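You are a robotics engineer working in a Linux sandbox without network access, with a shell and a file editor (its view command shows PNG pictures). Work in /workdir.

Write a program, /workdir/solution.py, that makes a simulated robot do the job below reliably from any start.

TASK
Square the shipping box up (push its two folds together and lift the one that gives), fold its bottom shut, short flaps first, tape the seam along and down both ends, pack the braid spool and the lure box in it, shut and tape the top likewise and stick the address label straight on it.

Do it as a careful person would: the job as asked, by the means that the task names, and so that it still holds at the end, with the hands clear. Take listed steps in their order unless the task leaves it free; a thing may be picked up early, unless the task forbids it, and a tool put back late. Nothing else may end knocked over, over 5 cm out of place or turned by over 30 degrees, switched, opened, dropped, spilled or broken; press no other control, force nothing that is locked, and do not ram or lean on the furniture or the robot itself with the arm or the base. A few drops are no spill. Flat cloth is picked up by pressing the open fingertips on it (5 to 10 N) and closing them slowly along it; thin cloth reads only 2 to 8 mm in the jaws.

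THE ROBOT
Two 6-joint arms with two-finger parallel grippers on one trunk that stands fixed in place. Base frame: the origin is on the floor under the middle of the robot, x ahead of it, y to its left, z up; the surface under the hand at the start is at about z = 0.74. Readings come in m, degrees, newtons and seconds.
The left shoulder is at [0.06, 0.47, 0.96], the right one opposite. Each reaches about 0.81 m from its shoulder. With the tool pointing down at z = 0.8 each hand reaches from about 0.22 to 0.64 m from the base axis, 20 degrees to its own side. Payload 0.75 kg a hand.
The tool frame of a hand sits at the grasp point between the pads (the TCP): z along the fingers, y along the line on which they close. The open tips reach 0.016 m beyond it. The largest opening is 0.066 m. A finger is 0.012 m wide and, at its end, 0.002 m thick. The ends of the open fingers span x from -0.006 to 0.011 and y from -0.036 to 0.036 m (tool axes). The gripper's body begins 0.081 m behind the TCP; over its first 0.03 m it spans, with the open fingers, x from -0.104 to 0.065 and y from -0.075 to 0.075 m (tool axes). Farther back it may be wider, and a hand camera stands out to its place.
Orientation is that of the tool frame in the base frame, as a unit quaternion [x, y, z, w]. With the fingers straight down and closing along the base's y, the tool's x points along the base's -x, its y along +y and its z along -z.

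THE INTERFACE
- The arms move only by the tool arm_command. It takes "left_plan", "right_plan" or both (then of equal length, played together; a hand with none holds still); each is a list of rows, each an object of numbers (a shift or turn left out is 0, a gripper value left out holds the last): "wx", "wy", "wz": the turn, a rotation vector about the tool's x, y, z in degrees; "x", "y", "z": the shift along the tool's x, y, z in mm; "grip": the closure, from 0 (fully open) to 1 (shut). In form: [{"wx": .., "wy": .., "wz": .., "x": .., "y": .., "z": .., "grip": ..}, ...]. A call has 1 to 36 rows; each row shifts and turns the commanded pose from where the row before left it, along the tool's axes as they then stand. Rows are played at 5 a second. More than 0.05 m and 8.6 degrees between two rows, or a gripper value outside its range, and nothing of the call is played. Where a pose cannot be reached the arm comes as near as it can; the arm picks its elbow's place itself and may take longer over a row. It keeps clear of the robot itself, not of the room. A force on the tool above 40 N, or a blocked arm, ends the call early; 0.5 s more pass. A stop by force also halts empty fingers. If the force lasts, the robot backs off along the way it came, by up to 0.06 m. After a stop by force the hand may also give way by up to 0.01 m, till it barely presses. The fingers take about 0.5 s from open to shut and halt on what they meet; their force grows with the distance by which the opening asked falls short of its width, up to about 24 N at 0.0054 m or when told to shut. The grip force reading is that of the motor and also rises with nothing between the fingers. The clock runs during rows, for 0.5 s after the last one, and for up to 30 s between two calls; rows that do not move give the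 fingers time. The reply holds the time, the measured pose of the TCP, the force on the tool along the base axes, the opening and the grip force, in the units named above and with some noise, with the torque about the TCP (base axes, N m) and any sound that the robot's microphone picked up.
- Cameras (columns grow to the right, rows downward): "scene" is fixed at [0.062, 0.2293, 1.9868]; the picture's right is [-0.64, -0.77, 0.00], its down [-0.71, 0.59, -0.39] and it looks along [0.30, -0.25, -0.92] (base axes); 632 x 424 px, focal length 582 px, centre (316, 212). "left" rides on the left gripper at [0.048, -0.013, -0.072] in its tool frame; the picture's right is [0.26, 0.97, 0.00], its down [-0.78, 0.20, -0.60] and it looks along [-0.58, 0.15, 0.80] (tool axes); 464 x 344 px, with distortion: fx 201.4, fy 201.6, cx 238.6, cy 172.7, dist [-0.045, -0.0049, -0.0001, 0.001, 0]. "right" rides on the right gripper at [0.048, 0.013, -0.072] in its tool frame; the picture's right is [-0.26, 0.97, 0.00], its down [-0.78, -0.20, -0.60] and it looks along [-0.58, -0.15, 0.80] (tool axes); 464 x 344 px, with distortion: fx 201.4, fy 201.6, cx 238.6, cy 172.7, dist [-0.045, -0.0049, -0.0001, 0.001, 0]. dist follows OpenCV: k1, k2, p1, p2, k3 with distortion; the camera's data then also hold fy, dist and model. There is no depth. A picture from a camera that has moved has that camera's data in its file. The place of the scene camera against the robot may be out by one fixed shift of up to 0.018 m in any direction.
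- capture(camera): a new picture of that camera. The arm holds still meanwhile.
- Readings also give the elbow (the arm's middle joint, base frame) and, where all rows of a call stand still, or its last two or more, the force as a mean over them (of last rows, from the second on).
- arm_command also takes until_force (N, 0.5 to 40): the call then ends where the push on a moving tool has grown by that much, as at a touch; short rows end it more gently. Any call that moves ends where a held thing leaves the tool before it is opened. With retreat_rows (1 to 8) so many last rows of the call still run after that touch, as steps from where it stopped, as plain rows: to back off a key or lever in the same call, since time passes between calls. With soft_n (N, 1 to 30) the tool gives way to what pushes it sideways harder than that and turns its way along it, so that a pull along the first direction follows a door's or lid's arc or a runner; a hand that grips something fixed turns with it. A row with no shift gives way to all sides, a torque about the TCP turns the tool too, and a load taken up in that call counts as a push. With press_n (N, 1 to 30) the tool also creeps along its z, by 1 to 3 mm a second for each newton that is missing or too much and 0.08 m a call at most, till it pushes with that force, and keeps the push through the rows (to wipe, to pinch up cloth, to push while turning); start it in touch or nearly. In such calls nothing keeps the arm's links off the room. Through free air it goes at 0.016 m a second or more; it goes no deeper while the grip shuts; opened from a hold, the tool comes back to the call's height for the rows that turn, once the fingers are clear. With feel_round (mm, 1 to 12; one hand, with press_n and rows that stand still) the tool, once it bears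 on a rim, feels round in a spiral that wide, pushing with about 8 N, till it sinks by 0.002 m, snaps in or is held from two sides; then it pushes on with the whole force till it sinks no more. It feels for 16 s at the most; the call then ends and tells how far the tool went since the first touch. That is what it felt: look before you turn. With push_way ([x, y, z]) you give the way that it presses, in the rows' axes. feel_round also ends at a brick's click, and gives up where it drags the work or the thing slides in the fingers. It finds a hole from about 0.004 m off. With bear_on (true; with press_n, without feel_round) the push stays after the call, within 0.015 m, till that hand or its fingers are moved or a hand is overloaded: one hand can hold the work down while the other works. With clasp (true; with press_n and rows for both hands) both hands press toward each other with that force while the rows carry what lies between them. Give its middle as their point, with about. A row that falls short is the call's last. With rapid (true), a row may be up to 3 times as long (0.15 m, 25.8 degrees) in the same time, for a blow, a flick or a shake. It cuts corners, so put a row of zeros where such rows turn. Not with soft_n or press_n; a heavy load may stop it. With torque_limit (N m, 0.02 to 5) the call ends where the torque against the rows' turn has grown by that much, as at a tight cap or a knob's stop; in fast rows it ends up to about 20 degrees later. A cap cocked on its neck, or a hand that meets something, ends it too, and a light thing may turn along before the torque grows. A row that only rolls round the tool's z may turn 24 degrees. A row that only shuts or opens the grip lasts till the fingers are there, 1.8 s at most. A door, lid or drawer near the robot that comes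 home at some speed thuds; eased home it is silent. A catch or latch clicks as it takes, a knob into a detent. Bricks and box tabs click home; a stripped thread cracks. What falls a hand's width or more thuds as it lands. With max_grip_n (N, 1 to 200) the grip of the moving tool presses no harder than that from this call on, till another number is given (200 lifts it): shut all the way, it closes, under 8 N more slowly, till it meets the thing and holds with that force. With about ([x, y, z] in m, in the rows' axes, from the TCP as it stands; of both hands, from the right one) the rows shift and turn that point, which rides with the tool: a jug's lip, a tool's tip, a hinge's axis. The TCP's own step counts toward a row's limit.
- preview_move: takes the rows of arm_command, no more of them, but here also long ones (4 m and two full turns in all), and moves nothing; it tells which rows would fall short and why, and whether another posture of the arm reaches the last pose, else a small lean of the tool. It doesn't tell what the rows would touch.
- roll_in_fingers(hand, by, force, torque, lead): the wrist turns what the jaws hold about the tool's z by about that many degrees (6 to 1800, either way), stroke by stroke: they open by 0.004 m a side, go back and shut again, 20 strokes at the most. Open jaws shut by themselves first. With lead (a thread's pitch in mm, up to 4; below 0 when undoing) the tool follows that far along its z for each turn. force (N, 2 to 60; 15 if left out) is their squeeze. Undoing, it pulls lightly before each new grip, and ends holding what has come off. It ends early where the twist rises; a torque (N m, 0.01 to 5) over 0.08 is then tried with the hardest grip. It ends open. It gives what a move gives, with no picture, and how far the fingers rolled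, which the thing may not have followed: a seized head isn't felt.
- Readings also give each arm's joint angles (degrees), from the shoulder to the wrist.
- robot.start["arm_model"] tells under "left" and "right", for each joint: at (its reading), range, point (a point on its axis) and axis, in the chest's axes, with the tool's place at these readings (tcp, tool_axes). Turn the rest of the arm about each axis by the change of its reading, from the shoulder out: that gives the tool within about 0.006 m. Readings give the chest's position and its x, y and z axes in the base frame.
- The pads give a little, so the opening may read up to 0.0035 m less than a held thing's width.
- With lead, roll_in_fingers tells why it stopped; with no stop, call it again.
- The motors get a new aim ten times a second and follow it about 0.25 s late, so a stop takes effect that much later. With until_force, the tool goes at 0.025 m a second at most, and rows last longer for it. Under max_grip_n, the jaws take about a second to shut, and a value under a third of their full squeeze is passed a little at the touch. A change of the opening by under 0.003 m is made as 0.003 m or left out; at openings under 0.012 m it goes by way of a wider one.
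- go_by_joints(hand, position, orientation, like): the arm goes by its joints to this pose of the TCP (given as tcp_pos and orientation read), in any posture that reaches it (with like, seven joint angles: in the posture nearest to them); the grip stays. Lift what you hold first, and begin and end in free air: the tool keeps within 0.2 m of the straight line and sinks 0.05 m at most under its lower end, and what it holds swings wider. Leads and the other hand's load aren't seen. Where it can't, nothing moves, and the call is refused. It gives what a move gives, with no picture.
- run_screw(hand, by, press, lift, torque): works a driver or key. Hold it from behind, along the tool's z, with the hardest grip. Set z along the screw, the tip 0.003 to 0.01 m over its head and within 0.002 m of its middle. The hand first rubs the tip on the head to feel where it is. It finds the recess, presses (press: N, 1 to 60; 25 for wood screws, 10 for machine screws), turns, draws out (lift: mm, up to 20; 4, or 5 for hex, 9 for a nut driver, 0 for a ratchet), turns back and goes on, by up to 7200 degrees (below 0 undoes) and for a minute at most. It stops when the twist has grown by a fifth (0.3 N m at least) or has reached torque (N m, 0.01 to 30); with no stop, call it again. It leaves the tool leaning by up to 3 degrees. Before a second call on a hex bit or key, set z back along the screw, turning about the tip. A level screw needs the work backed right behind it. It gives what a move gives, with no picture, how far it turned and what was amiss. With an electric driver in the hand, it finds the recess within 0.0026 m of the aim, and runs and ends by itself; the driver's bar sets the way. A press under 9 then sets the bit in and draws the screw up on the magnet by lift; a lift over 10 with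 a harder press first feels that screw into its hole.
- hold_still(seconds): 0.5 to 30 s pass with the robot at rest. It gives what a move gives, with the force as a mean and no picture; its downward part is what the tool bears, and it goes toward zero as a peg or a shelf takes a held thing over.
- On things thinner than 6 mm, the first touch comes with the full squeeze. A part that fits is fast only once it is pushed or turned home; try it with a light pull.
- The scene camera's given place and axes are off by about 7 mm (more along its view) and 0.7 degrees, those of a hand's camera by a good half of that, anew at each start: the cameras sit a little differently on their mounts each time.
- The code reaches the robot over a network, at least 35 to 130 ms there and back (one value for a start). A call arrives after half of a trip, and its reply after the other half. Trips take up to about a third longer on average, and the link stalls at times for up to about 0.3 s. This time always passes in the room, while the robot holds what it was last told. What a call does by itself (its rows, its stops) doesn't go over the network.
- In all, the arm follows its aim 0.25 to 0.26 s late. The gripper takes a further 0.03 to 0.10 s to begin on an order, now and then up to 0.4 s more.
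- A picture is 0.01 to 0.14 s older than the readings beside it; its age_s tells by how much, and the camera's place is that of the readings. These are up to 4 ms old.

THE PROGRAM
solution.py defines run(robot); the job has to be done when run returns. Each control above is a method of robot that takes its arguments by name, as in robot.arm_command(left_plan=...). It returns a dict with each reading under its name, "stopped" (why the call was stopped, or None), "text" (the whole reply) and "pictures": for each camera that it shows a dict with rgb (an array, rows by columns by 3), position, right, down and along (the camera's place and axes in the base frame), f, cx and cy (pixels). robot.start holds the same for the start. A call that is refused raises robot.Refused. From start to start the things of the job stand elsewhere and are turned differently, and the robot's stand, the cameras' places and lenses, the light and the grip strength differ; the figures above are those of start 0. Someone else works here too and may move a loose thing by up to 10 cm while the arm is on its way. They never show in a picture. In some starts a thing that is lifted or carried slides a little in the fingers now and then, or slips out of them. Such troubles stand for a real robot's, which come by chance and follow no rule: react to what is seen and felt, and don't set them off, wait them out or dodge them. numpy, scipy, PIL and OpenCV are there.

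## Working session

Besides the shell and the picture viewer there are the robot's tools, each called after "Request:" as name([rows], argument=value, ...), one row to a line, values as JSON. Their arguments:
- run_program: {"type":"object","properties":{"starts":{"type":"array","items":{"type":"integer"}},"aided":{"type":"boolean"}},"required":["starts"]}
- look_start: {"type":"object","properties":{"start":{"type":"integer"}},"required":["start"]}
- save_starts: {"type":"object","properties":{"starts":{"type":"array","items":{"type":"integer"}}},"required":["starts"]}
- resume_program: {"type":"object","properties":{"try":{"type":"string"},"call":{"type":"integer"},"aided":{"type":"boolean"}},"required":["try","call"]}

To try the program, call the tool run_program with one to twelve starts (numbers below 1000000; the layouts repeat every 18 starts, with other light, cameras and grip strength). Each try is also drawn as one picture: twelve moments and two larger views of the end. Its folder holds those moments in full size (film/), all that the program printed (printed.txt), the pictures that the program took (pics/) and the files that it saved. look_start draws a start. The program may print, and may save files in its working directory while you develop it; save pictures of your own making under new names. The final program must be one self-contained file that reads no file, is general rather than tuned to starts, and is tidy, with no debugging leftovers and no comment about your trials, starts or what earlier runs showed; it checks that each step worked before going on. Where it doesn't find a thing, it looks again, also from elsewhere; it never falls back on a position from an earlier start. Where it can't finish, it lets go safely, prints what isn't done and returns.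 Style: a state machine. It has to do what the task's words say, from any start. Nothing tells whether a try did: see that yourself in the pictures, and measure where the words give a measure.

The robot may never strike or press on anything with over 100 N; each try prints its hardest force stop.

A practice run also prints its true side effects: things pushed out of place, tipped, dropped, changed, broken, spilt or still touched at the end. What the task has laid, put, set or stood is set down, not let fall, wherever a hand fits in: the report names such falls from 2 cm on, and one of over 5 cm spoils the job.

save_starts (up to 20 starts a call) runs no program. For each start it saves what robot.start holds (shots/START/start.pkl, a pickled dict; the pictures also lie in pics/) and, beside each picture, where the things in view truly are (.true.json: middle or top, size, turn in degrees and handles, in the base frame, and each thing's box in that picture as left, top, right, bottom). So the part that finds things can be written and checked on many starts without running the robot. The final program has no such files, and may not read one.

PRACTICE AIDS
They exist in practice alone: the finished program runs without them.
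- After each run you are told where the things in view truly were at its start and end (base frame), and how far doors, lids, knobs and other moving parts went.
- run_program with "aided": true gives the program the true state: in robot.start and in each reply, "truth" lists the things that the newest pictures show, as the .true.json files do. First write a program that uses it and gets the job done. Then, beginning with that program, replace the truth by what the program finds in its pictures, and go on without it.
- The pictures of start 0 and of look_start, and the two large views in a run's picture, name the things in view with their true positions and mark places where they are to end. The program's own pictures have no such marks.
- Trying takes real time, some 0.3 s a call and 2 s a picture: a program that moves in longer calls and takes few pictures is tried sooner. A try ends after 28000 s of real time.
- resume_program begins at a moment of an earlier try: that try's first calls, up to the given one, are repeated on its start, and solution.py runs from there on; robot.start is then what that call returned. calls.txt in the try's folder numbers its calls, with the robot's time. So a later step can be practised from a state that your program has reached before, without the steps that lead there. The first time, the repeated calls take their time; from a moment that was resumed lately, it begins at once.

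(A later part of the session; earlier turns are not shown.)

```bash
cd /workdir && cat src/b_see.py src/c_poses.py
```

```text
# ------------------------------------------------------------------------------------ vision

class Picture:
    """An undistorted, white-balanced picture with its camera's pose and maps of its colours."""

    def __init__(self, camera, data, tint=None):
        self.camera, self.f, self.centre = camera, float(data['f']), V(data['cx'], data['cy'])
        rgb = np.asarray(data['rgb'])
        if data.get('dist') is not None:
            def lens(fy):
                return np.array([[self.f, 0, data['cx']], [0, fy, data['cy']], [0, 0, 1]])
            rgb = cv2.undistort(rgb, lens(data.get('fy', self.f)), np.array(data['dist'], float), None, lens(self.f))
        self.size = V(rgb.shape[1], rgb.shape[0])
        u, _, vt = np.linalg.svd(np.column_stack([data['right'], data['down'], data['along']]))
        self.pose = np.array(data['position'], float), u @ vt
        smooth = cv2.GaussianBlur(rgb.astype('f4'), (0, 0), 0.7)
        self.tint = self.grey_tint(smooth) if tint is None else tint
        self.rgb = smooth * self.tint
        self.screens, self.maps = None, {}

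    @staticmethod
    def grey_tint(rgb):
        pixels = rgb[::2, ::2].reshape(-1, 3)
        pixels = pixels[(pixels.min(1) > 50) & (pixels.max(1) < 245)]
        casts, cast = np.log(pixels[:, [0, 2]] / pixels[:, [1]]), np.zeros(2)
        for radius in (0.22, 0.12, 0.06):
            near = np.linalg.norm(casts - cast, axis=1) < radius
            if near.any():
                cast = np.median(casts[near], 0)
        return np.exp(-V(cast[0], 0, cast[1])).astype('f4')

    def colour(self, name):
        """How much each pixel is of a colour, from 0 to 1."""
        if name not in self.maps:
            r, g, b = cv2.split(self.rgb)
            warm, red = (r - b) / (r + b + 14), (r - g) / (r + g + 14)
            self.maps[name] = np.clip({
                'warm': lambda: warm,
                'card': lambda: warm / 0.2 * (r > g),
                'orange': lambda: np.minimum((red - 0.08) / 0.1, (g - b) / (np.abs(r - b) + 10) * 8 - 0.5),
                'tape': lambda: np.minimum((warm - 0.27) / 0.2, (g - b) / (np.abs(r - b) + 10) * 8 - 1),
                'red': lambda: np.minimum(red / 0.25, 2 - (g - b) / (np.abs(r - b) + 10) * 7),
                'white': lambda: np.minimum(b, r) / 200,
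            }[name](), 0, 1).astype('f4')
        return self.maps[name]

    def sample(self, image, pixels):
        flat = np.nan_to_num(pixels).reshape(-1, 2).astype('f4')
        flat = np.pad(flat, ((0, -len(flat) % 1024), (0, 0))).reshape(-1, 1024, 2)
        if not len(flat):
            return np.zeros(pixels.shape[:-1] + image.shape[2:])
        values = cv2.remap(image, flat, None, cv2.INTER_LINEAR, borderMode=cv2.BORDER_REPLICATE)
        return values.reshape(-1, *image.shape[2:])[:pixels.size // 2].reshape(pixels.shape[:-1] + image.shape[2:])

    def depth(self, points):
        return (points - self.pose[0]) @ self.pose[1][:, 2]

    def project(self, points):
        local = (points - self.pose[0]) @ self.pose[1]
        return self.centre + self.f * local[..., :2] / np.maximum(local[..., 2:], 1e-3)

    def inside(self, pixels):
        return ((pixels > 4) & (pixels < self.size - 5)).all(-1)

    def hits(self, pixels, solids):
        """The depth of the nearest block behind each pixel, inf where there is none."""
        middles, axes, halves = solids
        rays = np.column_stack([(pixels - self.centre) / self.f, np.ones(len(pixels))]) @ self.pose[1].T
        start = np.einsum('bi,bij->bj', self.pose[0] - middles, axes)[:, None]
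        way = rays @ axes
        way = np.where(np.abs(way) < 1e-9, 1e-9, way)
        t0, t1 = (-halves[:, None] - start) / way, (halves[:, None] - start) / way
        near, far = np.minimum(t0, t1).max(2), np.maximum(t0, t1).min(2)
        return np.where((near <= far) & (far > 0), near, np.inf).min(0)

    def shows(self, points):
        """Which points lie in the picture and are not hidden by the robot."""
        pixels, depth = self.project(points), self.depth(points)
        return self.inside(pixels) & (depth > 0.03) & (self.hits(pixels, self.screens) > depth - 0.002)

    def hidden(self):
        """A map of the pixels that the robot covers."""
        if 'hidden' not in self.maps:
            columns, rows = np.meshgrid(np.arange(3, self.size[0], 6), np.arange(3, self.size[1], 6))
            covered = np.isfinite(self.hits(np.column_stack([columns.ravel(), rows.ravel()]), self.screens))
            self.maps['hidden'] = cv2.resize(covered.reshape(rows.shape).astype('f4'), self.rgb.shape[1::-1])
        return self.maps['hidden']

    def edges(self, colour, pixels, normals, reach):
        """Where the colour ends along each normal, and whether it ends there clearly."""
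        offsets = np.arange(-reach - 3, reach + 3.1, 0.5)
        values = self.sample(self.colour(colour), pixels[:, None] + offsets[:, None] * normals[:, None])
        total = np.cumsum(np.pad(values, ((0, 0), (1, 0))), 1)
        drop = (2 * total[:, 6:-6] - total[:, :-12] - total[:, 12:]) / 6
        offsets = offsets[5:-6] + 0.25
        rows = np.arange(len(pixels))
        best = np.clip(np.argmax(drop - 0.25 * (offsets / reach) ** 2, 1), 1, len(offsets) - 2)
        before, peak, after = (drop[rows, best + k] for k in (-1, 0, 1))
        fine = np.clip(0.5 * (before - after) / np.minimum(before - 2 * peak + after, -1e-6), -1, 1)
        return pixels + (offsets[best] + 0.5 * fine)[:, None] * normals, peak > 0.3


class Shape:
    """A thing of one colour. `build` makes its blocks from a vector of values; of the blocks
    named in `discs` only the ellipse in their x-y plane counts."""

    def __init__(self, colour, build, discs=(), pitch=0.012):
        self.colour, self.build, self.discs, self.pitch = colour, build, discs, pitch

    def edge_points(self, solids):
        """Points on all edges: the block of each, its place in that block and the edge's direction."""
        ids, places, ways = [], [], []
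        for i, half in enumerate(solids[2]):
            if i in self.discs:
                angles = np.linspace(0, 2 * math.pi, 32, endpoint=False)
                ring = np.column_stack([np.cos(angles), np.sin(angles), 0 * angles])
                found = [(ring * half, np.cross(Z, ring))]
            else:
                found = []
                for axis, s1, s2 in itertools.product(np.flatnonzero(half > 0.005), (-1, 1), (-1, 1)):
                    t = np.linspace(-1, 1, int(2 * half[axis] / self.pitch) + 3)[1:-1]
                    place = np.roll(np.column_stack([t, 0 * t + s1, 0 * t + s2]), axis, 1)
                    found.append((place * half, np.tile(np.eye(3)[axis], (len(t), 1))))
            for place, way in found:
                ids += [i] * len(place)
                places.append(place)
                ways.append(way)
        return np.array(ids), np.vstack(places), np.vstack(ways)

    @staticmethod
    def points(solids, ids, places):
        return solids[0][ids] + np.einsum('nij,nj->ni', solids[1][ids], places)

    def outline(self, picture, values, whole=False):
        """The points of the outline that a picture shows (or all), with their pixels and outward normals."""
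        solids = self.build(values)
        ids, places, ways = self.edge_points(solids)
        points = self.points(solids, ids, places)
        keep = picture.depth(points) > 0.05 if whole else picture.shows(points)
        ids, places, ways = ids[keep], places[keep], ways[keep]
        pixels = picture.project(self.points(solids, ids, places))
        along = picture.project(self.points(solids, ids, places + 1e-4 * ways)) - pixels
        normals = along[:, ::-1] * V(1, -1) / (np.linalg.norm(along, axis=1, keepdims=True) + 1e-12)
        round_ = np.isin(ids, self.discs)
        inward = picture.project(self.points(solids, ids, places * 0.9)) - pixels
        flat = tuple(np.delete(column, self.discs, 0) for column in solids)

        def free(distance):
            if not len(flat[0]):
                return np.ones(len(ids), bool)
            return np.isinf(picture.hits(pixels + distance * normals, flat))
        ahead, behind = free(0.05), free(-0.05)
        normals[np.where(round_, (inward * normals).sum(1) > 0, behind)] *= -1
        keep = free(2) & free(5) & (round_ | ((ahead != behind) & ~free(-2) & ~free(-4)))
        return ids[keep], places[keep], pixels[keep], normals[keep]

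    def fit(self, pictures, values, spread, reaches=(12, 6, 3, 3), adjust=None, extra=None, also=()):
        """Fits the values to the pictures, each held near its guess by its spread (0 fixes it).

        `adjust` sets the pictures' poses from the values, `extra` adds residuals in pixels, and
        `also` names shapes of other colours that share the values.
        Gives the values, the share of the outline that lies on an edge, and the values' spreads.
        """
        guess, spread = np.array(values, float), np.array(spread, float)
        free, z = np.flatnonzero(spread), np.zeros(np.count_nonzero(spread))

        def unpack(z):
            x = guess.copy()
            x[free] += z * spread[free]
            if adjust:
                adjust(x)
            return x

        def residuals(z):
            x = unpack(z)
            solids = {shape: shape.build(x) for shape in (self, *also)}
            parts = [((picture.project(self.points(solids[shape], ids, places)) - found) * normals).sum(1)
                     for shape, picture, ids, places, found, normals in matches]
            return np.concatenate(parts + ([extra(x)] if extra else []))

        for reach in reaches:
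            x, matches, total = unpack(z), [], 0
            for shape, picture in itertools.product((self, *also), pictures):
                ids, places, pixels, normals = shape.outline(picture, x)
                found, clear = picture.edges(shape.colour, pixels, normals, reach)
                matches.append((shape, picture, ids[clear], places[clear], found[clear], normals[clear]))
                total += len(ids)
            r = residuals(z)
            J = np.column_stack([(residuals(z + 1e-3 * e) - r) / 1e-3 for e in np.eye(len(z))])
            z0 = z
            for _ in range(5):
                now = r + J @ (z - z0)
                weights = 1 / (1 + (now / (reach / 4)) ** 2) / (0.6 + reach / 8) ** 2
                information = J.T @ (J * weights[:, None]) + np.eye(len(z))
                z = z - np.linalg.solve(information, J.T @ (weights * now) + z)
        share = np.count_nonzero(np.abs(residuals(z)) < 1.5) / max(total, 20)
        left = np.zeros(len(guess))
        left[free] = spread[free] * np.sqrt(np.diag(np.linalg.inv(information)))
        return unpack(z), share, left

    def evidence(self, pictures, values):
        """How well the colour ends at the outline, summed along it."""
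        total = 0
        for picture in pictures:
            _, _, pixels, normals = self.outline(picture, values)
            inner, outer = (picture.sample(picture.colour(self.colour), pixels + k * normals) for k in (-4, 4))
            total += (inner - outer - 0.35).sum()
        return total

    def search(self, pictures, values, shift, yaw, step=0.008):
        """Tries the thing at places and turns round a guess (values 0, 1 and 3), and gives the best
        one with the contrast across its outline."""
        values = np.array(values, float)
        grid = np.arange(-shift, shift + 1e-6, step)
        moves = np.array([(dx, dy, 0) for dx in grid for dy in grid])
        best = -1, values
        for turned in np.arange(-yaw, yaw + 1e-6, 5):
            x = values.copy()
            x[3] += turned
            score, count = np.zeros(len(moves)), np.zeros(len(moves))
            for picture in pictures:
                ids, places, _, normals = self.outline(picture, x, whole=True)
                some = slice(None, None, len(ids) // 60 + 1)
                points = self.points(self.build(x), ids[some], places[some]) + moves[:, None]
                pixels = picture.project(points)
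                across = normals[some] * (0.75 * step * picture.f / np.maximum(picture.depth(points), 0.05))[..., None]
                seen = picture.inside(pixels) & (picture.sample(picture.hidden(), pixels) < 0.5)
                colour = picture.colour(self.colour)
                score += ((picture.sample(colour, pixels - across) - picture.sample(colour, pixels + across)) * seen).sum(1)
                count += seen.sum(1)
            score /= np.maximum(count, 0.7 * count.max() + 10)
            if score.max() > best[0]:
                x[:2] += moves[score.argmax(), :2]
                best = score.max(), x
        return best[1], best[0]


class Thing:
    """A rigid thing, given as parts of one colour each: (colour, blocks, which of them are discs)."""

    def __init__(self, *parts):
        self.parts = parts

    @staticmethod
    def pose(base, x):
        return base[0] + base[1] @ x[:3], base[1] @ turn(Z * x[3]) @ turn((x[4], x[5], 0))

    def shapes(self, base):
        return [Shape(colour, lambda x, slabs=slabs: blocks(slabs, *self.pose(base, x)), discs, 0.006)
                for colour, slabs, discs in self.parts]

    def fit(self, pictures, pose, spread, reaches=(24, 12, 6, 3, 3)):
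        """The pose that fits the pictures, and the share of the outline that bears it out."""
        first, *others = self.shapes(pose)
        x, share, _ = first.fit(pictures, np.zeros(6), spread, reaches, also=others)
        return self.pose(pose, x), share

    def refit(self, pictures, pose):
        return self.fit(pictures, pose, (0.01, 0.01, 0, 5, 0, 0))

    def find(self, pictures, middle, shift, yaw):
        """Seeks the thing as it lies, round a place and within so many degrees."""
        origin = np.zeros(3), np.eye(3)
        x, contrast = self.shapes(origin)[0].search(pictures, np.r_[middle, 0, 0, 0], shift, yaw, 0.008 if yaw else 0.005)
        pose, share = self.refit(pictures, self.pose(origin, x))
        return pose, share * (contrast > 0.35)


def prism(middle, radius, half_height, n):
    """Blocks that together make a cylinder."""
    return [(middle, rot(Z, angle), V(radius * cosd(60 / n), radius * sind(90 / n), half_height))
            for angle in np.arange(n) * 180 / n]


def disc(middle, radius):
    return middle, np.eye(3), V(radius, radius, 0)


# The tape gun's frame sits in its handle where that is gripped: x to the nose, z up as it lies.
ROLLER, NOSE = V(0.19, -0.034, 0.003), V(0.195, 0, -0.029)
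GUN = Thing(('red', [slab(-0.107, 0.021, -0.011, 0.011, -0.014, 0.014), disc(V(0.082, 0.027, 0.027), 0.036)], (1,)),
            ('tape', prism(V(0.082, 0.027, 0.003), 0.053, 0.024, 12) + prism(ROLLER, 0.014, 0.024, 4)
             + [(V(0.1525, 0.006, 0.003), rot(Z, -60.7), V(0.056, 0.0005, 0.024))], ()))
LURE = Thing(('orange', [slab(-0.065, 0.065, -0.0225, 0.0225, 0, 0.035)], ()))
SPOOL = Thing(('white', [disc(0.04 * Z, 0.022)], (0,)))
LABEL = Thing(('white', [slab(-0.057, 0.057, -0.038, 0.038, -0.0001, 0.0001)], ()))

FLAT = np.eye(3)
STANDING = np.column_stack([-Z, X, -Y])
FRONT, FAR, BACK, NEAR = range(4)


class Box:
    """The shipping box: the middle of its walls, its axes, its corner angle and its flaps' angles.

    The first four flaps are those of the end that is worked on. Its x runs from that end to the
    other, its y along the front wall, its z toward the back wall.
    """

    def __init__(self, middle, axes, corner=90.0, flaps=np.zeros(8)):
        self.middle, self.axes, self.corner, self.flaps = np.array(middle, float), axes, corner, np.array(flaps, float)

    def values(self):
        return np.r_[self.middle, 0, 0, 0, self.corner, self.flaps]

    def changed(self, x):
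        return Box(x[:3], turn((x[4], x[5], 0)) @ rot(Z, x[3]) @ self.axes, x[6], x[7:15])

    def moved(self, middle, axes=None, corner=None):
        return Box(middle, self.axes if axes is None else axes, corner or self.corner, self.flaps)

    def toward(self, other, part):
        middle, axes = blend((self.middle, self.axes), (other.middle, other.axes), part)
        return self.moved(middle, axes, self.corner + (other.corner - self.corner) * part)

    def way_to(self, other, shift=0.012, angle=3.0):
        n = max(steps_between((self.middle, self.axes), (other.middle, other.axes), shift, angle),
                math.ceil(abs(other.corner - self.corner) / angle))
        return [self.toward(other, k / n) for k in range(1, n + 1)]

    def near(self, other, shift, angle):
        return steps_between((self.middle, self.axes), (other.middle, other.axes), shift, angle) == 1

    def shape(self):
        return Shape('card', lambda x: self.changed(x).panels())

    def side(self):
        """From the front wall to the back wall, in the box's axes."""
        return 0.17 * V(0, -cosd(self.corner), sind(self.corner))

    def panels(self):
        a, d = V(0, -0.12, 0) - self.side() / 2, V(0, 0.12, 0) - self.side() / 2
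        ring, slabs = [a, d, -a, -d, a], []
        for wall in range(4):
            length = (0.24, 0.17)[wall % 2]
            along = (ring[wall + 1] - ring[wall]) / length
            inward = V(0, -along[2], along[1])
            middle = (ring[wall] + ring[wall + 1]) / 2 - 0.002 * inward
            slabs.append((middle, np.array([X, along, inward]).T, (0.0505, length / 2, 0.002)))
            for end, up in ((0, -X), (4, X)):
                c, s = cosd(self.flaps[end + wall]), sind(self.flaps[end + wall])
                out = c * up + s * inward
                slabs.append((middle + (0.051, 0.047)[wall % 2] * up + 0.0425 * out,
                              np.array([out, along, c * inward - s * up]).T, (0.0425, length / 2 - 0.003, 0.002)))
        return blocks(slabs, self.middle, self.axes)

    def yaw(self):
        return heading(self.axes[:, 1])

    def rim(self):
        """Of the standing box: the middle of its upper rim, and axes along the seam, to the front and up."""
        return self.middle + 0.051 * Z, rot(Z, self.yaw())

    def on_front(self, x, y, z=0.0):
        """A point from the middle of the front wall's inner face."""
        return self.middle + self.axes @ (V(x, y, z) - self.side() / 2)

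    def on_back(self, x, y, z=0.0):
        """A point from the middle of the back wall's inner face."""
        return self.middle + self.axes @ (V(x, y, z) + self.side() / 2)


def tape_shown(pictures, rim, along, down):
    """Whether the picture with the best view shows tape on the seam, or so far down an end of the box."""
    m, S = rim
    points = m + np.array([(along, across, 0.002 - down) for across in (-0.05, -0.008, 0.008, 0.05)]) @ S.T
    outward = S[:, 0] * np.sign(along) if down else Z

    def view(picture):
        ray = picture.pose[0] - points[1]
        return picture.f * (ray @ outward) / (ray @ ray)
    seeing = [picture for picture in pictures if view(picture) > 60 and picture.shows(points).all()]
    if not seeing:
        return None
    picture = max(seeing, key=view)
    return picture.sample(picture.colour('warm'), picture.project(points)) @ V(-0.5, 0.5, 0.5, -0.5) > 0.06


class Eyes:
    """Takes pictures and gives them their true poses."""

    ARM_SPREAD = V(1, 0.5, 0.5, 3, 3, 3, 0.004, 0.004, 0.003, 0.005, 0.005, 0.005, 0.3, 0.3, 0.3)
    SCENE_SPREAD = V(0.012, 0.012, 0.015, 0.7, 0.7, 0.7)
    FINGERTIPS = np.array([(0.0065, -0.033, 0.016), (0.0065, 0.033, 0.016)])

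    def __init__(self, body):
        self.body, self.tints = body, {}
        self.errors = {'scene': np.zeros(6), 'left': np.zeros(15), 'right': np.zeros(15)}

    def take(self, *cameras):
        pictures = []
        for camera in cameras:
            picture = Picture(camera, self.body.call('capture', camera=camera)['pictures'][camera], self.tints.get(camera))
            self.tints[camera], picture.given = picture.tint, picture.pose
            if camera in HANDS:
                p, R = self.body.read_pose(camera)
                picture.q, picture.given = self.body.read_joints(camera), (R.T @ (picture.pose[0] - p), R.T @ picture.pose[1])
            picture.screens = self.body.outline(camera)
            self.place(picture, self.errors[camera])
            pictures.append(picture)
        return pictures

    @staticmethod
    def place(picture, error):
        """Sets a picture's pose by its camera's errors; for a hand's camera those of the joints and the base come first."""
        p, R = picture.given[0] + error[-6:-3], turn(error[-3:]) @ picture.given[1]
        if picture.camera in HANDS:
            tcp, tool = fk(picture.camera, picture.q + error[:6])[:2]
            picture.tool = tcp + error[6:9], tool
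            p, R = picture.tool[0] + tool @ p, tool @ R
        picture.pose = p, R

    def fingertips(self, pictures):
        """The pixels of the two open fingertips, which stay dark in all pictures of a hand's camera."""
        first = pictures[0]
        light = np.percentile([picture.rgb.max(2) for picture in pictures], 80, axis=0)
        pixels = []
        for side, (u, v) in zip((1, -1), first.project(first.tool[0] + self.FINGERTIPS @ first.tool[1].T).astype(int)):
            window = cv2.resize(light[v - 30:v + 30, u - 30:u + 30], None, fx=4, fy=4)
            rows, columns = np.nonzero(window < 0.5 * (np.percentile(window, 5) + np.percentile(window, 80)))
            tip = np.argmax(side * columns - 1.2 * rows)
            pixels.append((u - 30.4 + columns[tip] / 4, v - 30.4 + rows[tip] / 4))
        return np.array(pixels)

    def calibrate(self, pictures, box):
        """Fits the errors of both arms and all cameras, and the flat box, to pictures of that box."""
        parts = {'scene': slice(15, 21), 'left': slice(21, 36), 'right': slice(36, 51)}
        own = {hand: [picture for picture in pictures if picture.camera == hand] for hand in HANDS}
        tips = {hand: self.fingertips(own[hand]) for hand in HANDS}

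        def adjust(x):
            for picture in pictures:
                self.place(picture, x[parts[picture.camera]])

        def tip_residuals(_):
            views = [own[hand][0] for hand in HANDS]
            return np.tile([view.project(view.tool[0] + self.FINGERTIPS @ view.tool[1].T) - tips[view.camera]
                            for view in views], 6).ravel()

        spread = np.r_[0.02, 0.02, 0, 3, np.zeros(11), self.SCENE_SPREAD, self.ARM_SPREAD, self.ARM_SPREAD]
        x, share, _ = box.shape().fit(pictures, np.r_[box.values(), np.zeros(36)], spread, (32, 24, 16, 8, 4, 3, 3),
                                      adjust, tip_residuals)
        self.errors = {camera: x[part] for camera, part in parts.items()}
        for hand, arm in self.body.arms.items():
            arm.zero, arm.base = self.errors[hand][:6], self.errors[hand][6:9]
        return box.changed(x), share


# ------------------------------------------------------------------------ poses at the work

PARK = {'left': (V(0.30, 0.42, 1.05), DOWN), 'right': (V(0.30, -0.52, 1.08), DOWN)}
CAMERA_AT = {'left': V(0.048, -0.013, -0.072), 'right': V(0.048, 0.013, -0.072)}
CAMERA_ALONG = {'left': V(-0.58, 0.15, 0.80), 'right': V(-0.58, -0.15, 0.80)}
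LOWER_FINGER = V(0, 0.033, 0.016)


def look(hand, target, R, distance, above=14):
    """The pose with the tool axes R whose camera sees the target so many degrees above its middle."""
    along = CAMERA_ALONG[hand]
    return target - R @ (unit(rot(np.cross(Z, along), -above) @ along) * distance + CAMERA_AT[hand]), R


def blank_hold(hand, box, z):
    """Shut fingers on the flat box."""
    if hand == 'left':
        across = np.clip(-0.185 - box.middle[1], 0, 0.06)
        return at(box.on_front(-0.035, across, z), box.axes @ lean(V(-0.4, 1, 0), 35, rot(Z, -68) @ DOWN))
    return at(box.on_back(-0.02, -0.06, z), box.axes @ lean(V(0, -1, 0), 15, rot(Z, 68) @ DOWN))


def flap_hook(box, x, z):
    """The right hand's lower fingertip at a place from the hinge of the flat box's back flap."""
    return at(box.on_back(x - 0.051, 0.01, z), box.axes @ lean(-X, 45, rot(Z, 90) @ DOWN), LOWER_FINGER)


def back_pinch(box, splay, radius=0.073):
    out = box.axes @ V(-cosd(splay), 0, sind(splay))
    return box.on_back(-0.051, 0.01, 0.002) + radius * out, frame_x(-out, -box.axes[:, 1])


def front_pinch(box, splay, radius=0.062):
    out = box.axes @ V(-cosd(splay), 0, -sind(splay))
    return box.on_front(-0.051, -0.08, -0.002) + radius * out, frame_x(-out, -box.axes[:, 1])


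def flap_pinch(hand, box, splay):
    """A hand on its long flap of the standing box."""
    return front_pinch(box, splay, 0.068) if hand == 'left' else back_pinch(box, splay, 0.068)


def short_push(rim, end, inward, z, leaning):
    m, S = rim
    out = S[:, 0] * end
    R = lean(-S[:, 1], 5, lean(out, leaning, rot(Z, -35 if end > 0 else 25) @ frame_y(-Z, -S[:, 0])))
    return at(m + out * (0.12 - inward) + Z * z, R)


def short_sweep(rim, end, packed):
    """Shut fingers fold a short flap in, and on down into the box so that it stays level."""
    path = []
    for fold in range(-25, 126, 6):
        radius = 0.058 - max(fold, 0) * 0.00002
        path.append(short_push(rim, end, radius * sind(fold) - 0.004 * max(0, cosd(fold)),
                               radius * cosd(fold) - 0.002, 19 + 6 * max(0, 1 - fold / 90)))
    if packed:
        return path
    return path + chain(path[-1], [short_push(rim, end, 0.034, -0.052, 10), short_push(rim, end, 0.014, -0.06, 6)], 0.005)


def long_push(rim, side, fold, z=0.0):
    """Shut fingers on the outside of a long flap: the left hand's on the front one (side 1)."""
    m, S = rim
    out = S[:, 1] * side
    if side > 0:
        R = lean(out, 26, lean(-S[:, 0], 28, frame_x(-Z, 0.6 * out - S[:, 0])))
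    else:
        R = lean(out, 38 - 0.3 * min(0, fold) + 0.1 * max(fold, 0), frame_x(-Z, out))
    return at(m - 0.052 * S[:, 0] + out * (0.086 - 0.062 * sind(fold) + 0.004 * max(0, cosd(fold)))
              + Z * (0.003 + 0.062 * cosd(fold) + z), R)


def facing(toward, leaning):
    """Tool axes with the wrist and its camera leaning toward a level direction."""
    return lean(toward, leaning, frame_x(-Z, toward))


def wrist_toward(point, toward, leaning):
    return at(point, facing(toward, leaning))


def straddle(rim, across, z):
    """The open left hand with a fingertip on each long flap."""
    m, S = rim
    return wrist_toward(m + S @ V(0.01, across, z), rot(Z, -28) @ -S[:, 0], 45)


def side_hold(rim, z):
    """The left hand on the front flap, clear of the seam."""
    m, S = rim
    return wrist_toward(m + S @ V(-0.03, 0.058, z), rot(Z, 18) @ S[:, 1], 42)


def clasp(hand, key, gap=0.0):
    """Open fingertips on a long wall. The key gives the point between the hands, the box's yaw, its turn
    about the line between the hands, and each hand's slant. Only tips that stand nearly square grip the card."""
    across = rot(Z, key[3]) @ Y
    out, roll, slant = (across, -12, key[5]) if hand == 'left' else (-across, 30, key[6])
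    up = rot(across, key[4] + roll) @ Z
    point = key[:3] + out * (0.087 + gap) + (0.006 * out + 0.02 * Z * (hand == 'left')) * abs(sind(slant))
    return at(point, frame_x(-out * cosd(slant) - up * sind(slant), up))


def end_look(hand, rim):
    """A hand's camera looks at its end of the box."""
    m, S = rim
    if hand == 'left':
        return look(hand, m + S @ V(-0.12, 0, -0.02), facing(S @ unit(V(-1, 0.3, 0)), 25), 0.24, 20)
    return look(hand, m + S @ V(0.12, 0, -0.02), facing(S @ unit(V(1, -0.5, 0)), 22), 0.2, 25)


def label_pinch(point, along, pitch, slant):
    """The fingers above and below the label's end, which runs on `along` and downward by `pitch`."""
    return at(point, frame_y(along * cosd(pitch) - Z * sind(pitch), Z) @ rot(Y, slant))


def roomiest(choices, pose_of, solids):
    """The choice whose pose of the left hand has the most room, to the blocks and to the arm's limits."""
    def room(choice):
        pose = pose_of(choice)
        limits = min(margin('left', pose), margin('left', shifted(pose, 0.15 * Z)))
        return min(1000 * clearance(pose, solids), 2 * limits, 25) + 0.05 * limits
    return max(choices, key=room)


def gun_axes(S, tilt):
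    """The gun's axes over the seam, nose down, tilted so far toward the seam's near end."""
    return rot(S[:, 1], -tilt) @ np.column_stack([-Z, S[:, 0], -S[:, 1]])


def gun_tool(G, pitch):
    return frame_y(G @ V(cosd(pitch), 0, -sind(pitch)), -G[:, 1])


def gun_grip(gun, raised, tip=V(0.004, 0, -0.018)):
    """Upright fingers on the handle of the gun, which is raised so many degrees about its nose."""
    p, G = gun
    return at(p + G @ (NOSE + rot(Y, raised) @ (tip - NOSE)), gun_tool(G, 90))


def grippable(gun):
    """The gun's pose, turned a little where the wrist's last joint would not reach it."""
    p, G = gun
    off = wrap(heading(G[:, 0]) - heading(p - SHOULDER['right']))
    return p, rot(Z, math.copysign(max(abs(off), 10), off + 2) - off) @ G
```

View /tmp/a.png

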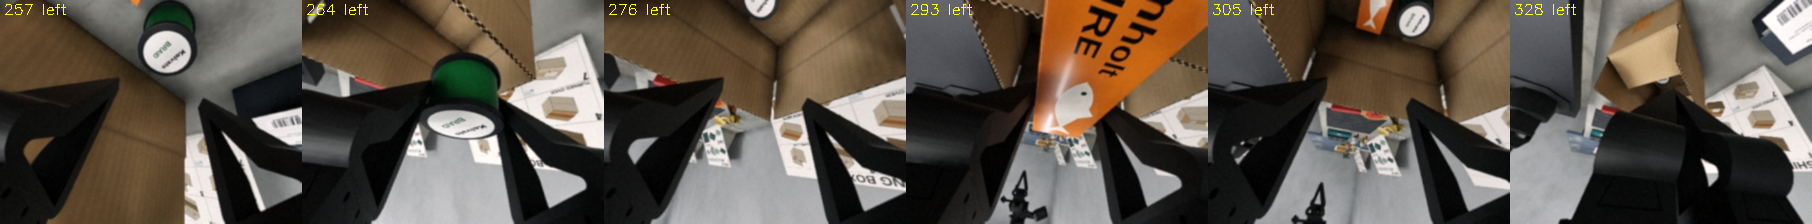

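```bash
cd /workdir && cat src/d_job.py | head -330
```

```text
# ----------------------------------------------------------------------------------- the job

SURVEY = {'left': ((-61, -2, 123, -14, 19, 8), (-63, 18, 97, 18, 23, 107), (-82, 41, 57, 41, 61, 147), (-37, 37, 58, -25, 66, 123),
                   (-45, 39, 54, -35, 84, -4), (-31, 38, 67, -56, 75, -26), (-44, 1, 127, -110, 19, -94), (-82, 39, 60, 30, 63, -91)),
          'right': ((67, -28, 148, -53, 51, -31), (57, -9, 125, -35, 44, -105), (77, 38, 63, -51, 105, -92), (83, 35, 64, -30, 89, 142),
                    (17, 34, 69, 35, 91, 86), (-14, -26, 150, 66, 48, 133), (37, -43, 149, 18, 36, 53), (9, -26, 147, 55, 54, -2))}
FLAT_Z, BOTTOM_UP_Z, TOP_UP_Z = 0.747, 0.876, 0.793
WORK_YAW = -35
PACK_PLACE = V(0.36, -0.09, TOP_UP_Z)
LABEL_Z = 0.815
MOST_VISITS = 5
OWN_FLAP = {'left': FRONT, 'right': BACK}

# An item is gripped so far from its middle, and set down so far along the box with the hand turned so far.
Item = namedtuple('Item', 'name thing width symmetry offset along turned')
ITEMS = (Item('braid spool', SPOOL, 0.056, 15, 0.003, 0.034, 25), Item('lure box', LURE, 0.045, 180, 0.03, -0.038, 0))


def spread(place=0.0, height=0.0, yaw=0.0, tilt=0.0, corner=0.0, flaps=0.0):
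    return np.r_[place, place, height, yaw, tilt, tilt, corner, np.broadcast_to(flaps, 4), np.zeros(4)]


class Job:
    """The state machine: each state does one step, checks it, and returns the next state."""

    def __init__(self, robot):
        self.body = Body(robot)
        self.eyes = Eyes(self.body)
        self.box, self.end = Box((0.42, -0.17, FLAT_Z), FLAT, 2), 0
        self.work, self.overbend = V(0.39, -0.115, 0), 148
        self.gun_home = self.held = self.flex = self.aside = self.level = None
        self.packed, self.offset, self.slant = 0, 0.0, 0.0
        self.state, self.visits = 'survey', {}

    def run(self):
        while self.state:
            key = self.state, self.end + self.packed
            self.visits[key] = self.visits.get(key, 0) + 1
            if self.visits[key] > MOST_VISITS:
                return
            self.state = self.step(self.state)

    def step(self, state):
        return getattr(self, state)()

    def tries(self):
        return self.visits[self.state, self.end + self.packed]

    # ---- looking

    def see_box(self, cameras, guess=None, search=True, scan=(), **spreads):
        """Fits the box to new pictures; where it isn't at its guessed place, seeks it round that.
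        The flaps named in `scan` are tried at all angles."""
        guess, pictures = guess or self.box, self.eyes.take(*cameras)
        shape, spreads = guess.shape(), spread(**spreads)
        x, share, _ = shape.fit(pictures, guess.values(), spreads, (20, 12, 6, 3, 3))
        if share < 0.7 and search:
            start, _ = shape.search(pictures, guess.values(), 0.13, 40)
            x, share, _ = max((x, share, _), shape.fit(pictures, start, spreads), key=lambda fit: fit[1])
        for flap in scan:
            options = [x] + [np.where(np.arange(15) == 7 + flap, angle, x) for angle in range(-40, 91, 10)]
            x = max(options, key=lambda option: shape.evidence(pictures, option) + 3 * (option is x))
        if scan:
            x, share, _ = shape.fit(pictures, x, spreads, (8, 4, 3))
        if share < 0.5:
            raise Trouble('the box is not seen')
        self.box, self.pictures = guess.changed(x), pictures
        return self.box

    def inspect(self, scan=range(4)):
        """Looks at the standing box from three sides."""
        target = self.box.middle + 0.04 * Z
        self.body.swing(target[2] + 0.13, left=look('left', target, facing(unit(V(-0.3, 1, 0)), 25), 0.36),
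                        right=look('right', target, facing(unit(V(-0.1, -1, 0)), 10), 0.38))
        return self.see_box(['scene', *HANDS], scan=scan, place=0.015, yaw=5, corner=4, flaps=[6 * (flap in scan) for flap in range(4)])

    def park(self, *hands):
        self.body.swing(**{hand: PARK[hand] for hand in hands})

    # ---- squaring up

    def survey(self):
        body, eyes = self.body, self.eyes
        for hand in HANDS:
            body.reset(hand, PARK[hand])
        body.grip(left=0, right=0)
        pictures = eyes.take('scene')
        for hand in HANDS:
            for joints in SURVEY[hand]:
                body.swing(0.92, **{hand: fk(hand, joints)[:2]})
                pictures += eyes.take(hand)
            self.park(hand)
        pictures += eyes.take('scene')
        shape, values = self.box.shape(), self.box.values()
        found = [shape.search([picture], values, 0.18, 35) for picture in (pictures[0], pictures[-1])]
        if min(contrast for _, contrast in found) < 0.4:
            found = [shape.search(pictures, values, 0.18, 35)] * 2
        first, last = (self.box.changed(x) for x, _ in found)
        if not first.near(last, 0.02, 8):
            return 'survey'
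        self.box, share = eyes.calibrate(pictures, last)
        self.seen = pictures
        for hand in HANDS:
            body.reset(hand, PARK[hand])
        return 'place_blank' if share > 0.75 else 'survey'

    def place_blank(self):
        """Slides the flat box to where the right hand gets under its back flap; the left hand keeps it there."""
        body, box = self.body, self.see_box(['scene'], place=0.02, yaw=4)
        goal = box.moved((0.46, np.clip(box.middle[1], -0.25, -0.08), FLAT_Z), FLAT)
        hands = ('left',) if box.near(goal, 0.008, 3) else HANDS
        body.swing(0.85, dict.fromkeys(hands, 1), **{hand: blank_hold(hand, box, 0.12) for hand in hands})
        if not self.see_box(['scene', *hands], place=0.01, yaw=2).near(box, 0.012, 4):
            return 'place_blank'
        body.move(**{hand: blank_hold(hand, box, 0.02) for hand in hands})
        for hand in hands:
            body.press(hand, -5 * Z)
        body.move(0.004, **{hand: blank_hold(hand, box, 0.005) for hand in hands})
        if hands == HANDS:
            body.track(**{hand: [blank_hold(hand, on_way, 0.005) for on_way in box.way_to(goal, 0.006, 1.5)] for hand in HANDS})
            body.relax('right')
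            body.shift(right=0.08 * Z)
            box = self.see_box(['scene', 'right'], goal, place=0.02, yaw=4)
        if box.near(goal, 0.012, 6):
            return 'hook_flap'
        body.relax('left')
        body.shift(left=0.08 * Z)
        return 'place_blank'

    def hook_flap(self):
        """Gets a fingertip under the edge of the back flap and bends it up, so that it stays ajar."""
        body = self.body
        body.press('left', V(-2, 0, -12))
        body.swing(0.8, {'right': 0}, left=body.want('left'), right=flap_hook(self.box, -0.1, 0.04))
        box = self.see_box(['right', 'scene'], place=0.004, yaw=1)
        ajar = max(0, -box.flaps[BACK] - 4)
        low = -0.005 + 0.0003 * ajar + (0, 0.0015, -0.001)[(self.tries() - 1) % 3]
        body.move(0.008, right=flap_hook(box, -0.093, low))
        body.settle('right', within=0.001)
        body.move(0.003, right=flap_hook(box, -0.076, low + 0.001))
        body.play(right=[flap_hook(box, 0.009 + 0.00005 * angle - 0.085 * cosd(angle), low + 0.085 * sind(angle))
                         for angle in range(2, 63, 2)])
        body.move(0.012, right=flap_hook(box, -0.074, 0.088))
        body.move(right=backed(back_pinch(box, 45), 0.06))
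        box.flaps[BACK] = -20
        box = self.see_box(['right', 'scene'], scan=[BACK], place=0.01, yaw=4, flaps=(0, 0, 6, 0))
        return 'pinch_flap' if box.flaps[BACK] < -11 else 'hook_flap'

    def pinch_flap(self):
        """Pinches the back flap and bends it well back, away from the front flap."""
        body, box = self.body, self.box
        splay = np.clip(-box.flaps[BACK], 30, 50)
        pinch = back_pinch(box, splay)[0], back_pinch(box, 45)[1]
        body.move(right=backed(pinch, 0.04))
        body.move(0.01, right=pinch)
        body.move(rows=5, grip={'right': 1}, right=back_pinch(box, 42))
        body.grip(right=1)
        if not self.pinches_card('right'):
            body.grip(right=0)
            body.move(right=backed(pinch, 0.06))
            return 'hook_flap'
        body.play(right=[back_pinch(box, splay) for splay in (*range(46, 83, 4), 82, 82, 82, 82, *range(78, 47, -4))])
        return 'lift_blank'

    def pinches_card(self, hand):
        return 0.001 < self.body.opening(hand) < 0.0055

    def lift_blank(self):
        """Tips the flat box up on its far edge and lets it hang from the right hand."""
        body, box = self.body, self.box
        body.relax('left')
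        body.shift(left=V(0, 0.03, 0.06))
        body.swing(0.95, {'left': 0.3}, left=look('left', V(0.39, -0.05, 0.93), facing(Y, 20), 0.33))
        far, path = box.on_front(0.136, 0), []
        for angle in range(5, 61, 5):
            tilted = box.moved(box.middle, box.axes @ rot(Y, angle))
            path.append(tilted.moved(box.middle + far + angle * V(-0.0012, 0, 0.0004) - tilted.on_front(0.136, 0)))
        held = box.moved((0.39, -0.05, 0.925), rot(Z, 10) @ rot(X, -25) @ STANDING)
        body.play(right=[back_pinch(on_way, 48) for on_way in path + path[-1].way_to(held, 0.015, 4)])
        body.settle('right')
        self.box = held.moved(held.middle, rot(Z, 10) @ rot(X, -13) @ STANDING)
        self.box.middle += back_pinch(held, 48)[0] - back_pinch(self.box, 36)[0]
        self.box.flaps[BACK] = -36
        return 'take_front_flap'

    def take_front_flap(self):
        body = self.body
        body.wait(1)
        box = self.see_box(['scene', 'left'], search=False, place=0.01, height=0.01, yaw=4, tilt=6, corner=1,
                           flaps=(0, 0, 8, 0))
        viewpoint = body.want('left')
        body.swing(1.06, left=backed(front_pinch(box, 5), 0.055))
        body.move(0.01, left=front_pinch(box, 5))
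        body.grip(left=1)
        if self.pinches_card('left'):
            return 'open_box'
        body.grip(left=0.3)
        body.move(left=backed(front_pinch(box, 5), 0.055))
        body.swing(1.06, left=viewpoint)
        return 'take_front_flap'

    def open_box(self):
        """Draws the two flaps apart, bends the corners past square so that they stay, and sets the box down."""
        body, box = self.body, self.box
        upright = box.moved((0.40, -0.13, 0.905), rot(Z, 5) @ STANDING, 90)
        bent = upright.moved(upright.middle, corner=self.overbend)
        opening = box.way_to(upright, angle=2)
        splay = -box.flaps[BACK]
        parts = np.linspace(0, 1, len(opening))
        body.play(left=[front_pinch(on_way, 5 + 10 * k) for on_way, k in zip(opening, parts)],
                  right=[back_pinch(on_way, splay + (25 - splay) * k) for on_way, k in zip(opening, parts)])
        self.pinch_along(upright.way_to(bent, angle=2))
        body.wait(8)
        goal = upright.moved(self.work + 0.897 * Z, rot(Z, WORK_YAW) @ STANDING)
        down = goal.moved(self.work + BOTTOM_UP_Z * Z)
        self.pinch_along(bent.way_to(upright, angle=4) + upright.way_to(goal) + goal.way_to(down, 0.004))
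        self.release_flaps(*HANDS)
        down.flaps[[FRONT, BACK]] = -2, -30
        self.box = down
        return 'check_square'

    def pinch_along(self, boxes):
        self.body.play(left=[front_pinch(box, 15) for box in boxes], right=[back_pinch(box, 25) for box in boxes])

    def take_flaps(self, *hands):
        """Pinches the long flaps of the standing box, and tells whether the hands have them."""
        body = self.body
        pinches = {hand: flap_pinch(hand, self.box, -self.box.flaps[OWN_FLAP[hand]]) for hand in hands}
        body.swing(self.box.middle[2] + 0.16, dict.fromkeys(hands, 0.2), **{hand: backed(pinches[hand], 0.055) for hand in hands})
        body.move(0.012, **pinches)
        body.grip(**dict.fromkeys(hands, 1))
        if all(map(self.pinches_card, hands)):
            return True
        self.release_flaps(*hands)
        return False

    def release_flaps(self, *hands):
        self.body.grip(**dict.fromkeys(hands, 0.4))
        self.body.move(0.02, **{hand: backed(self.body.want(hand), 0.055) for hand in hands})

    def move_box(self, goal, *hands):
        """Takes the open box by its long flaps to another place on the table."""
        box = self.box
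        if self.take_flaps(*hands):
            up = [one.moved(one.middle + 0.004 * Z) for one in (box, goal)]
            way = box.way_to(up[0]) + up[0].way_to(up[1], 0.008) + up[1].way_to(goal)
            self.body.play(**{hand: [flap_pinch(hand, on_way, -box.flaps[OWN_FLAP[hand]]) for on_way in way] for hand in hands})
            self.release_flaps(*hands)
            self.box = goal

    def check_square(self):
        box = self.inspect([FRONT, BACK])
        if abs(box.corner - 90) < 8:
            return 'fold_short_flaps'
        self.overbend = 150 + 4 * self.tries() if box.corner < 90 else 50 - 4 * self.tries()
        return 'open_box' if self.take_flaps(*HANDS) else 'check_square'

    # ---- shutting an end

    def fold_short_flaps(self):
        """Folds both short flaps in, past level, and holds them there till they have taken the bend."""
        body, box = self.body, self.box
        goal = box.moved(self.work + box.middle[2] * Z, rot(Z, WORK_YAW) @ STANDING)
        if not box.near(goal, 0.016, 7):
            self.move_box(goal, *HANDS)
            self.inspect()
            return 'fold_short_flaps'
        paths = {'left': short_sweep(box.rim(), -1, self.end), 'right': short_sweep(box.rim(), 1, self.end)}
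        body.swing(box.middle[2] + 0.16, dict.fromkeys(HANDS, 1), **{hand: shifted(path[0], 0.06 * Z) for hand, path in paths.items()})
        body.move(0.015, **{hand: path[0] for hand, path in paths.items()})
        body.play(**paths)
        body.wait(8)
        body.play(**{hand: path[::-2][:12] + [shifted(path[10], 0.06 * Z)] for hand, path in paths.items()})
        box.flaps[[FAR, NEAR]] = 85
        box = self.inspect()
        return 'fold_long_flaps' if min(box.flaps[[FAR, NEAR]]) > 55 else 'fold_short_flaps'

    def fold_long_flaps(self):
        """Folds the front flap while the right hand holds the box, then the back flap; the left hand keeps both down."""
        body, box = self.body, self.box
        rim, splay = box.rim(), -box.flaps[BACK]
        front = rim[1][:, 1]
        if not self.take_flaps('right'):
            self.inspect()
            return 'fold_long_flaps'
        start = shifted(long_push(rim, 1, min(box.flaps[FRONT], 0) - 10), 0.015 * front)
        body.swing(rim[0][2] + 0.11, {'left': 1}, left=shifted(start, 0.05 * Z))
        body.move(0.015, left=start, right=flap_pinch('right', box, 20))
        body.move(0.01, left=long_push(rim, 1, 0))
        body.track(2, left=[long_push(rim, 1, fold) for fold in np.r_[np.linspace(5, 92, 18), 92, 92]])
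        body.relax('left')
        body.move(rows=8, left=long_push(rim, 1, 90, -0.016))
        if splay > 12:
            body.play(right=[flap_pinch('right', box, angle) for angle in (*range(16, -18, -4), *[-17] * 10, -12, -8, -4)])
        body.move(0.006, right=flap_pinch('right', box, 0))
        self.release_flaps('right')
        start = shifted(long_push(rim, -1, -10), -0.02 * front)
        body.move(right=shifted(start, 0.07 * Z), grip={'right': 1})
        body.move(0.02, right=start)
        body.track(right=[long_push(rim, -1, fold) for fold in np.linspace(-4, 93, 18)])
        body.relax('right')
        body.move(rows=5, right=long_push(rim, -1, 90, -0.004))
        body.shift(0.012, left=0.025 * front + 0.07 * Z)
        self.straddle_flaps(0.02)
        body.shift(right=0.05 * (Z - front))
        body.swing(rim[0][2] + 0.06, {'right': 0}, right=PARK['right'])
        box.flaps[:4] = 90
        box = self.see_box(['scene'], scan=[BACK], place=0.01, yaw=4, flaps=(0, 0, 4, 0))
        return 'fetch_gun'

    def straddle_flaps(self, across):
        """The open left hand comes down on both long flaps."""
        body, rim = self.body, self.box.rim()
        body.swing(rim[0][2] + 0.06, {'left': 0}, left=straddle(rim, across, 0.07))
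        body.track(left=[straddle(rim, 0.9 * across * k, 0.05 * k) for k in np.linspace(1, 0, 11)])
        body.move(rows=3, left=straddle(rim, 0, -0.01))

    # ---- taping

    def fetch_gun(self):
        """Takes the gun by its handle and raises that in a light grip, till the gun rests against the palm."""
        body = self.body
        viewpoint = V(0.46, -0.47, 1.0) + (V(0, 0, 0), V(0, -0.1, 0.03), V(0.03, 0.1, 0.03))[(self.tries() - 1) % 3]
        body.swing(0.95, {'right': 0}, right=(viewpoint, rot(Z, -165) @ DOWN))
        gun, share = GUN.find(self.eyes.take('right', 'scene'), V(0.43, -0.49, 0.769), 0.22, 50 if self.tries() < 3 else 180)
        if share < 0.5:
            return 'fetch_gun'
        body.swing(0.84, right=backed(gun_grip(grippable(gun), 0), 0.09))
```

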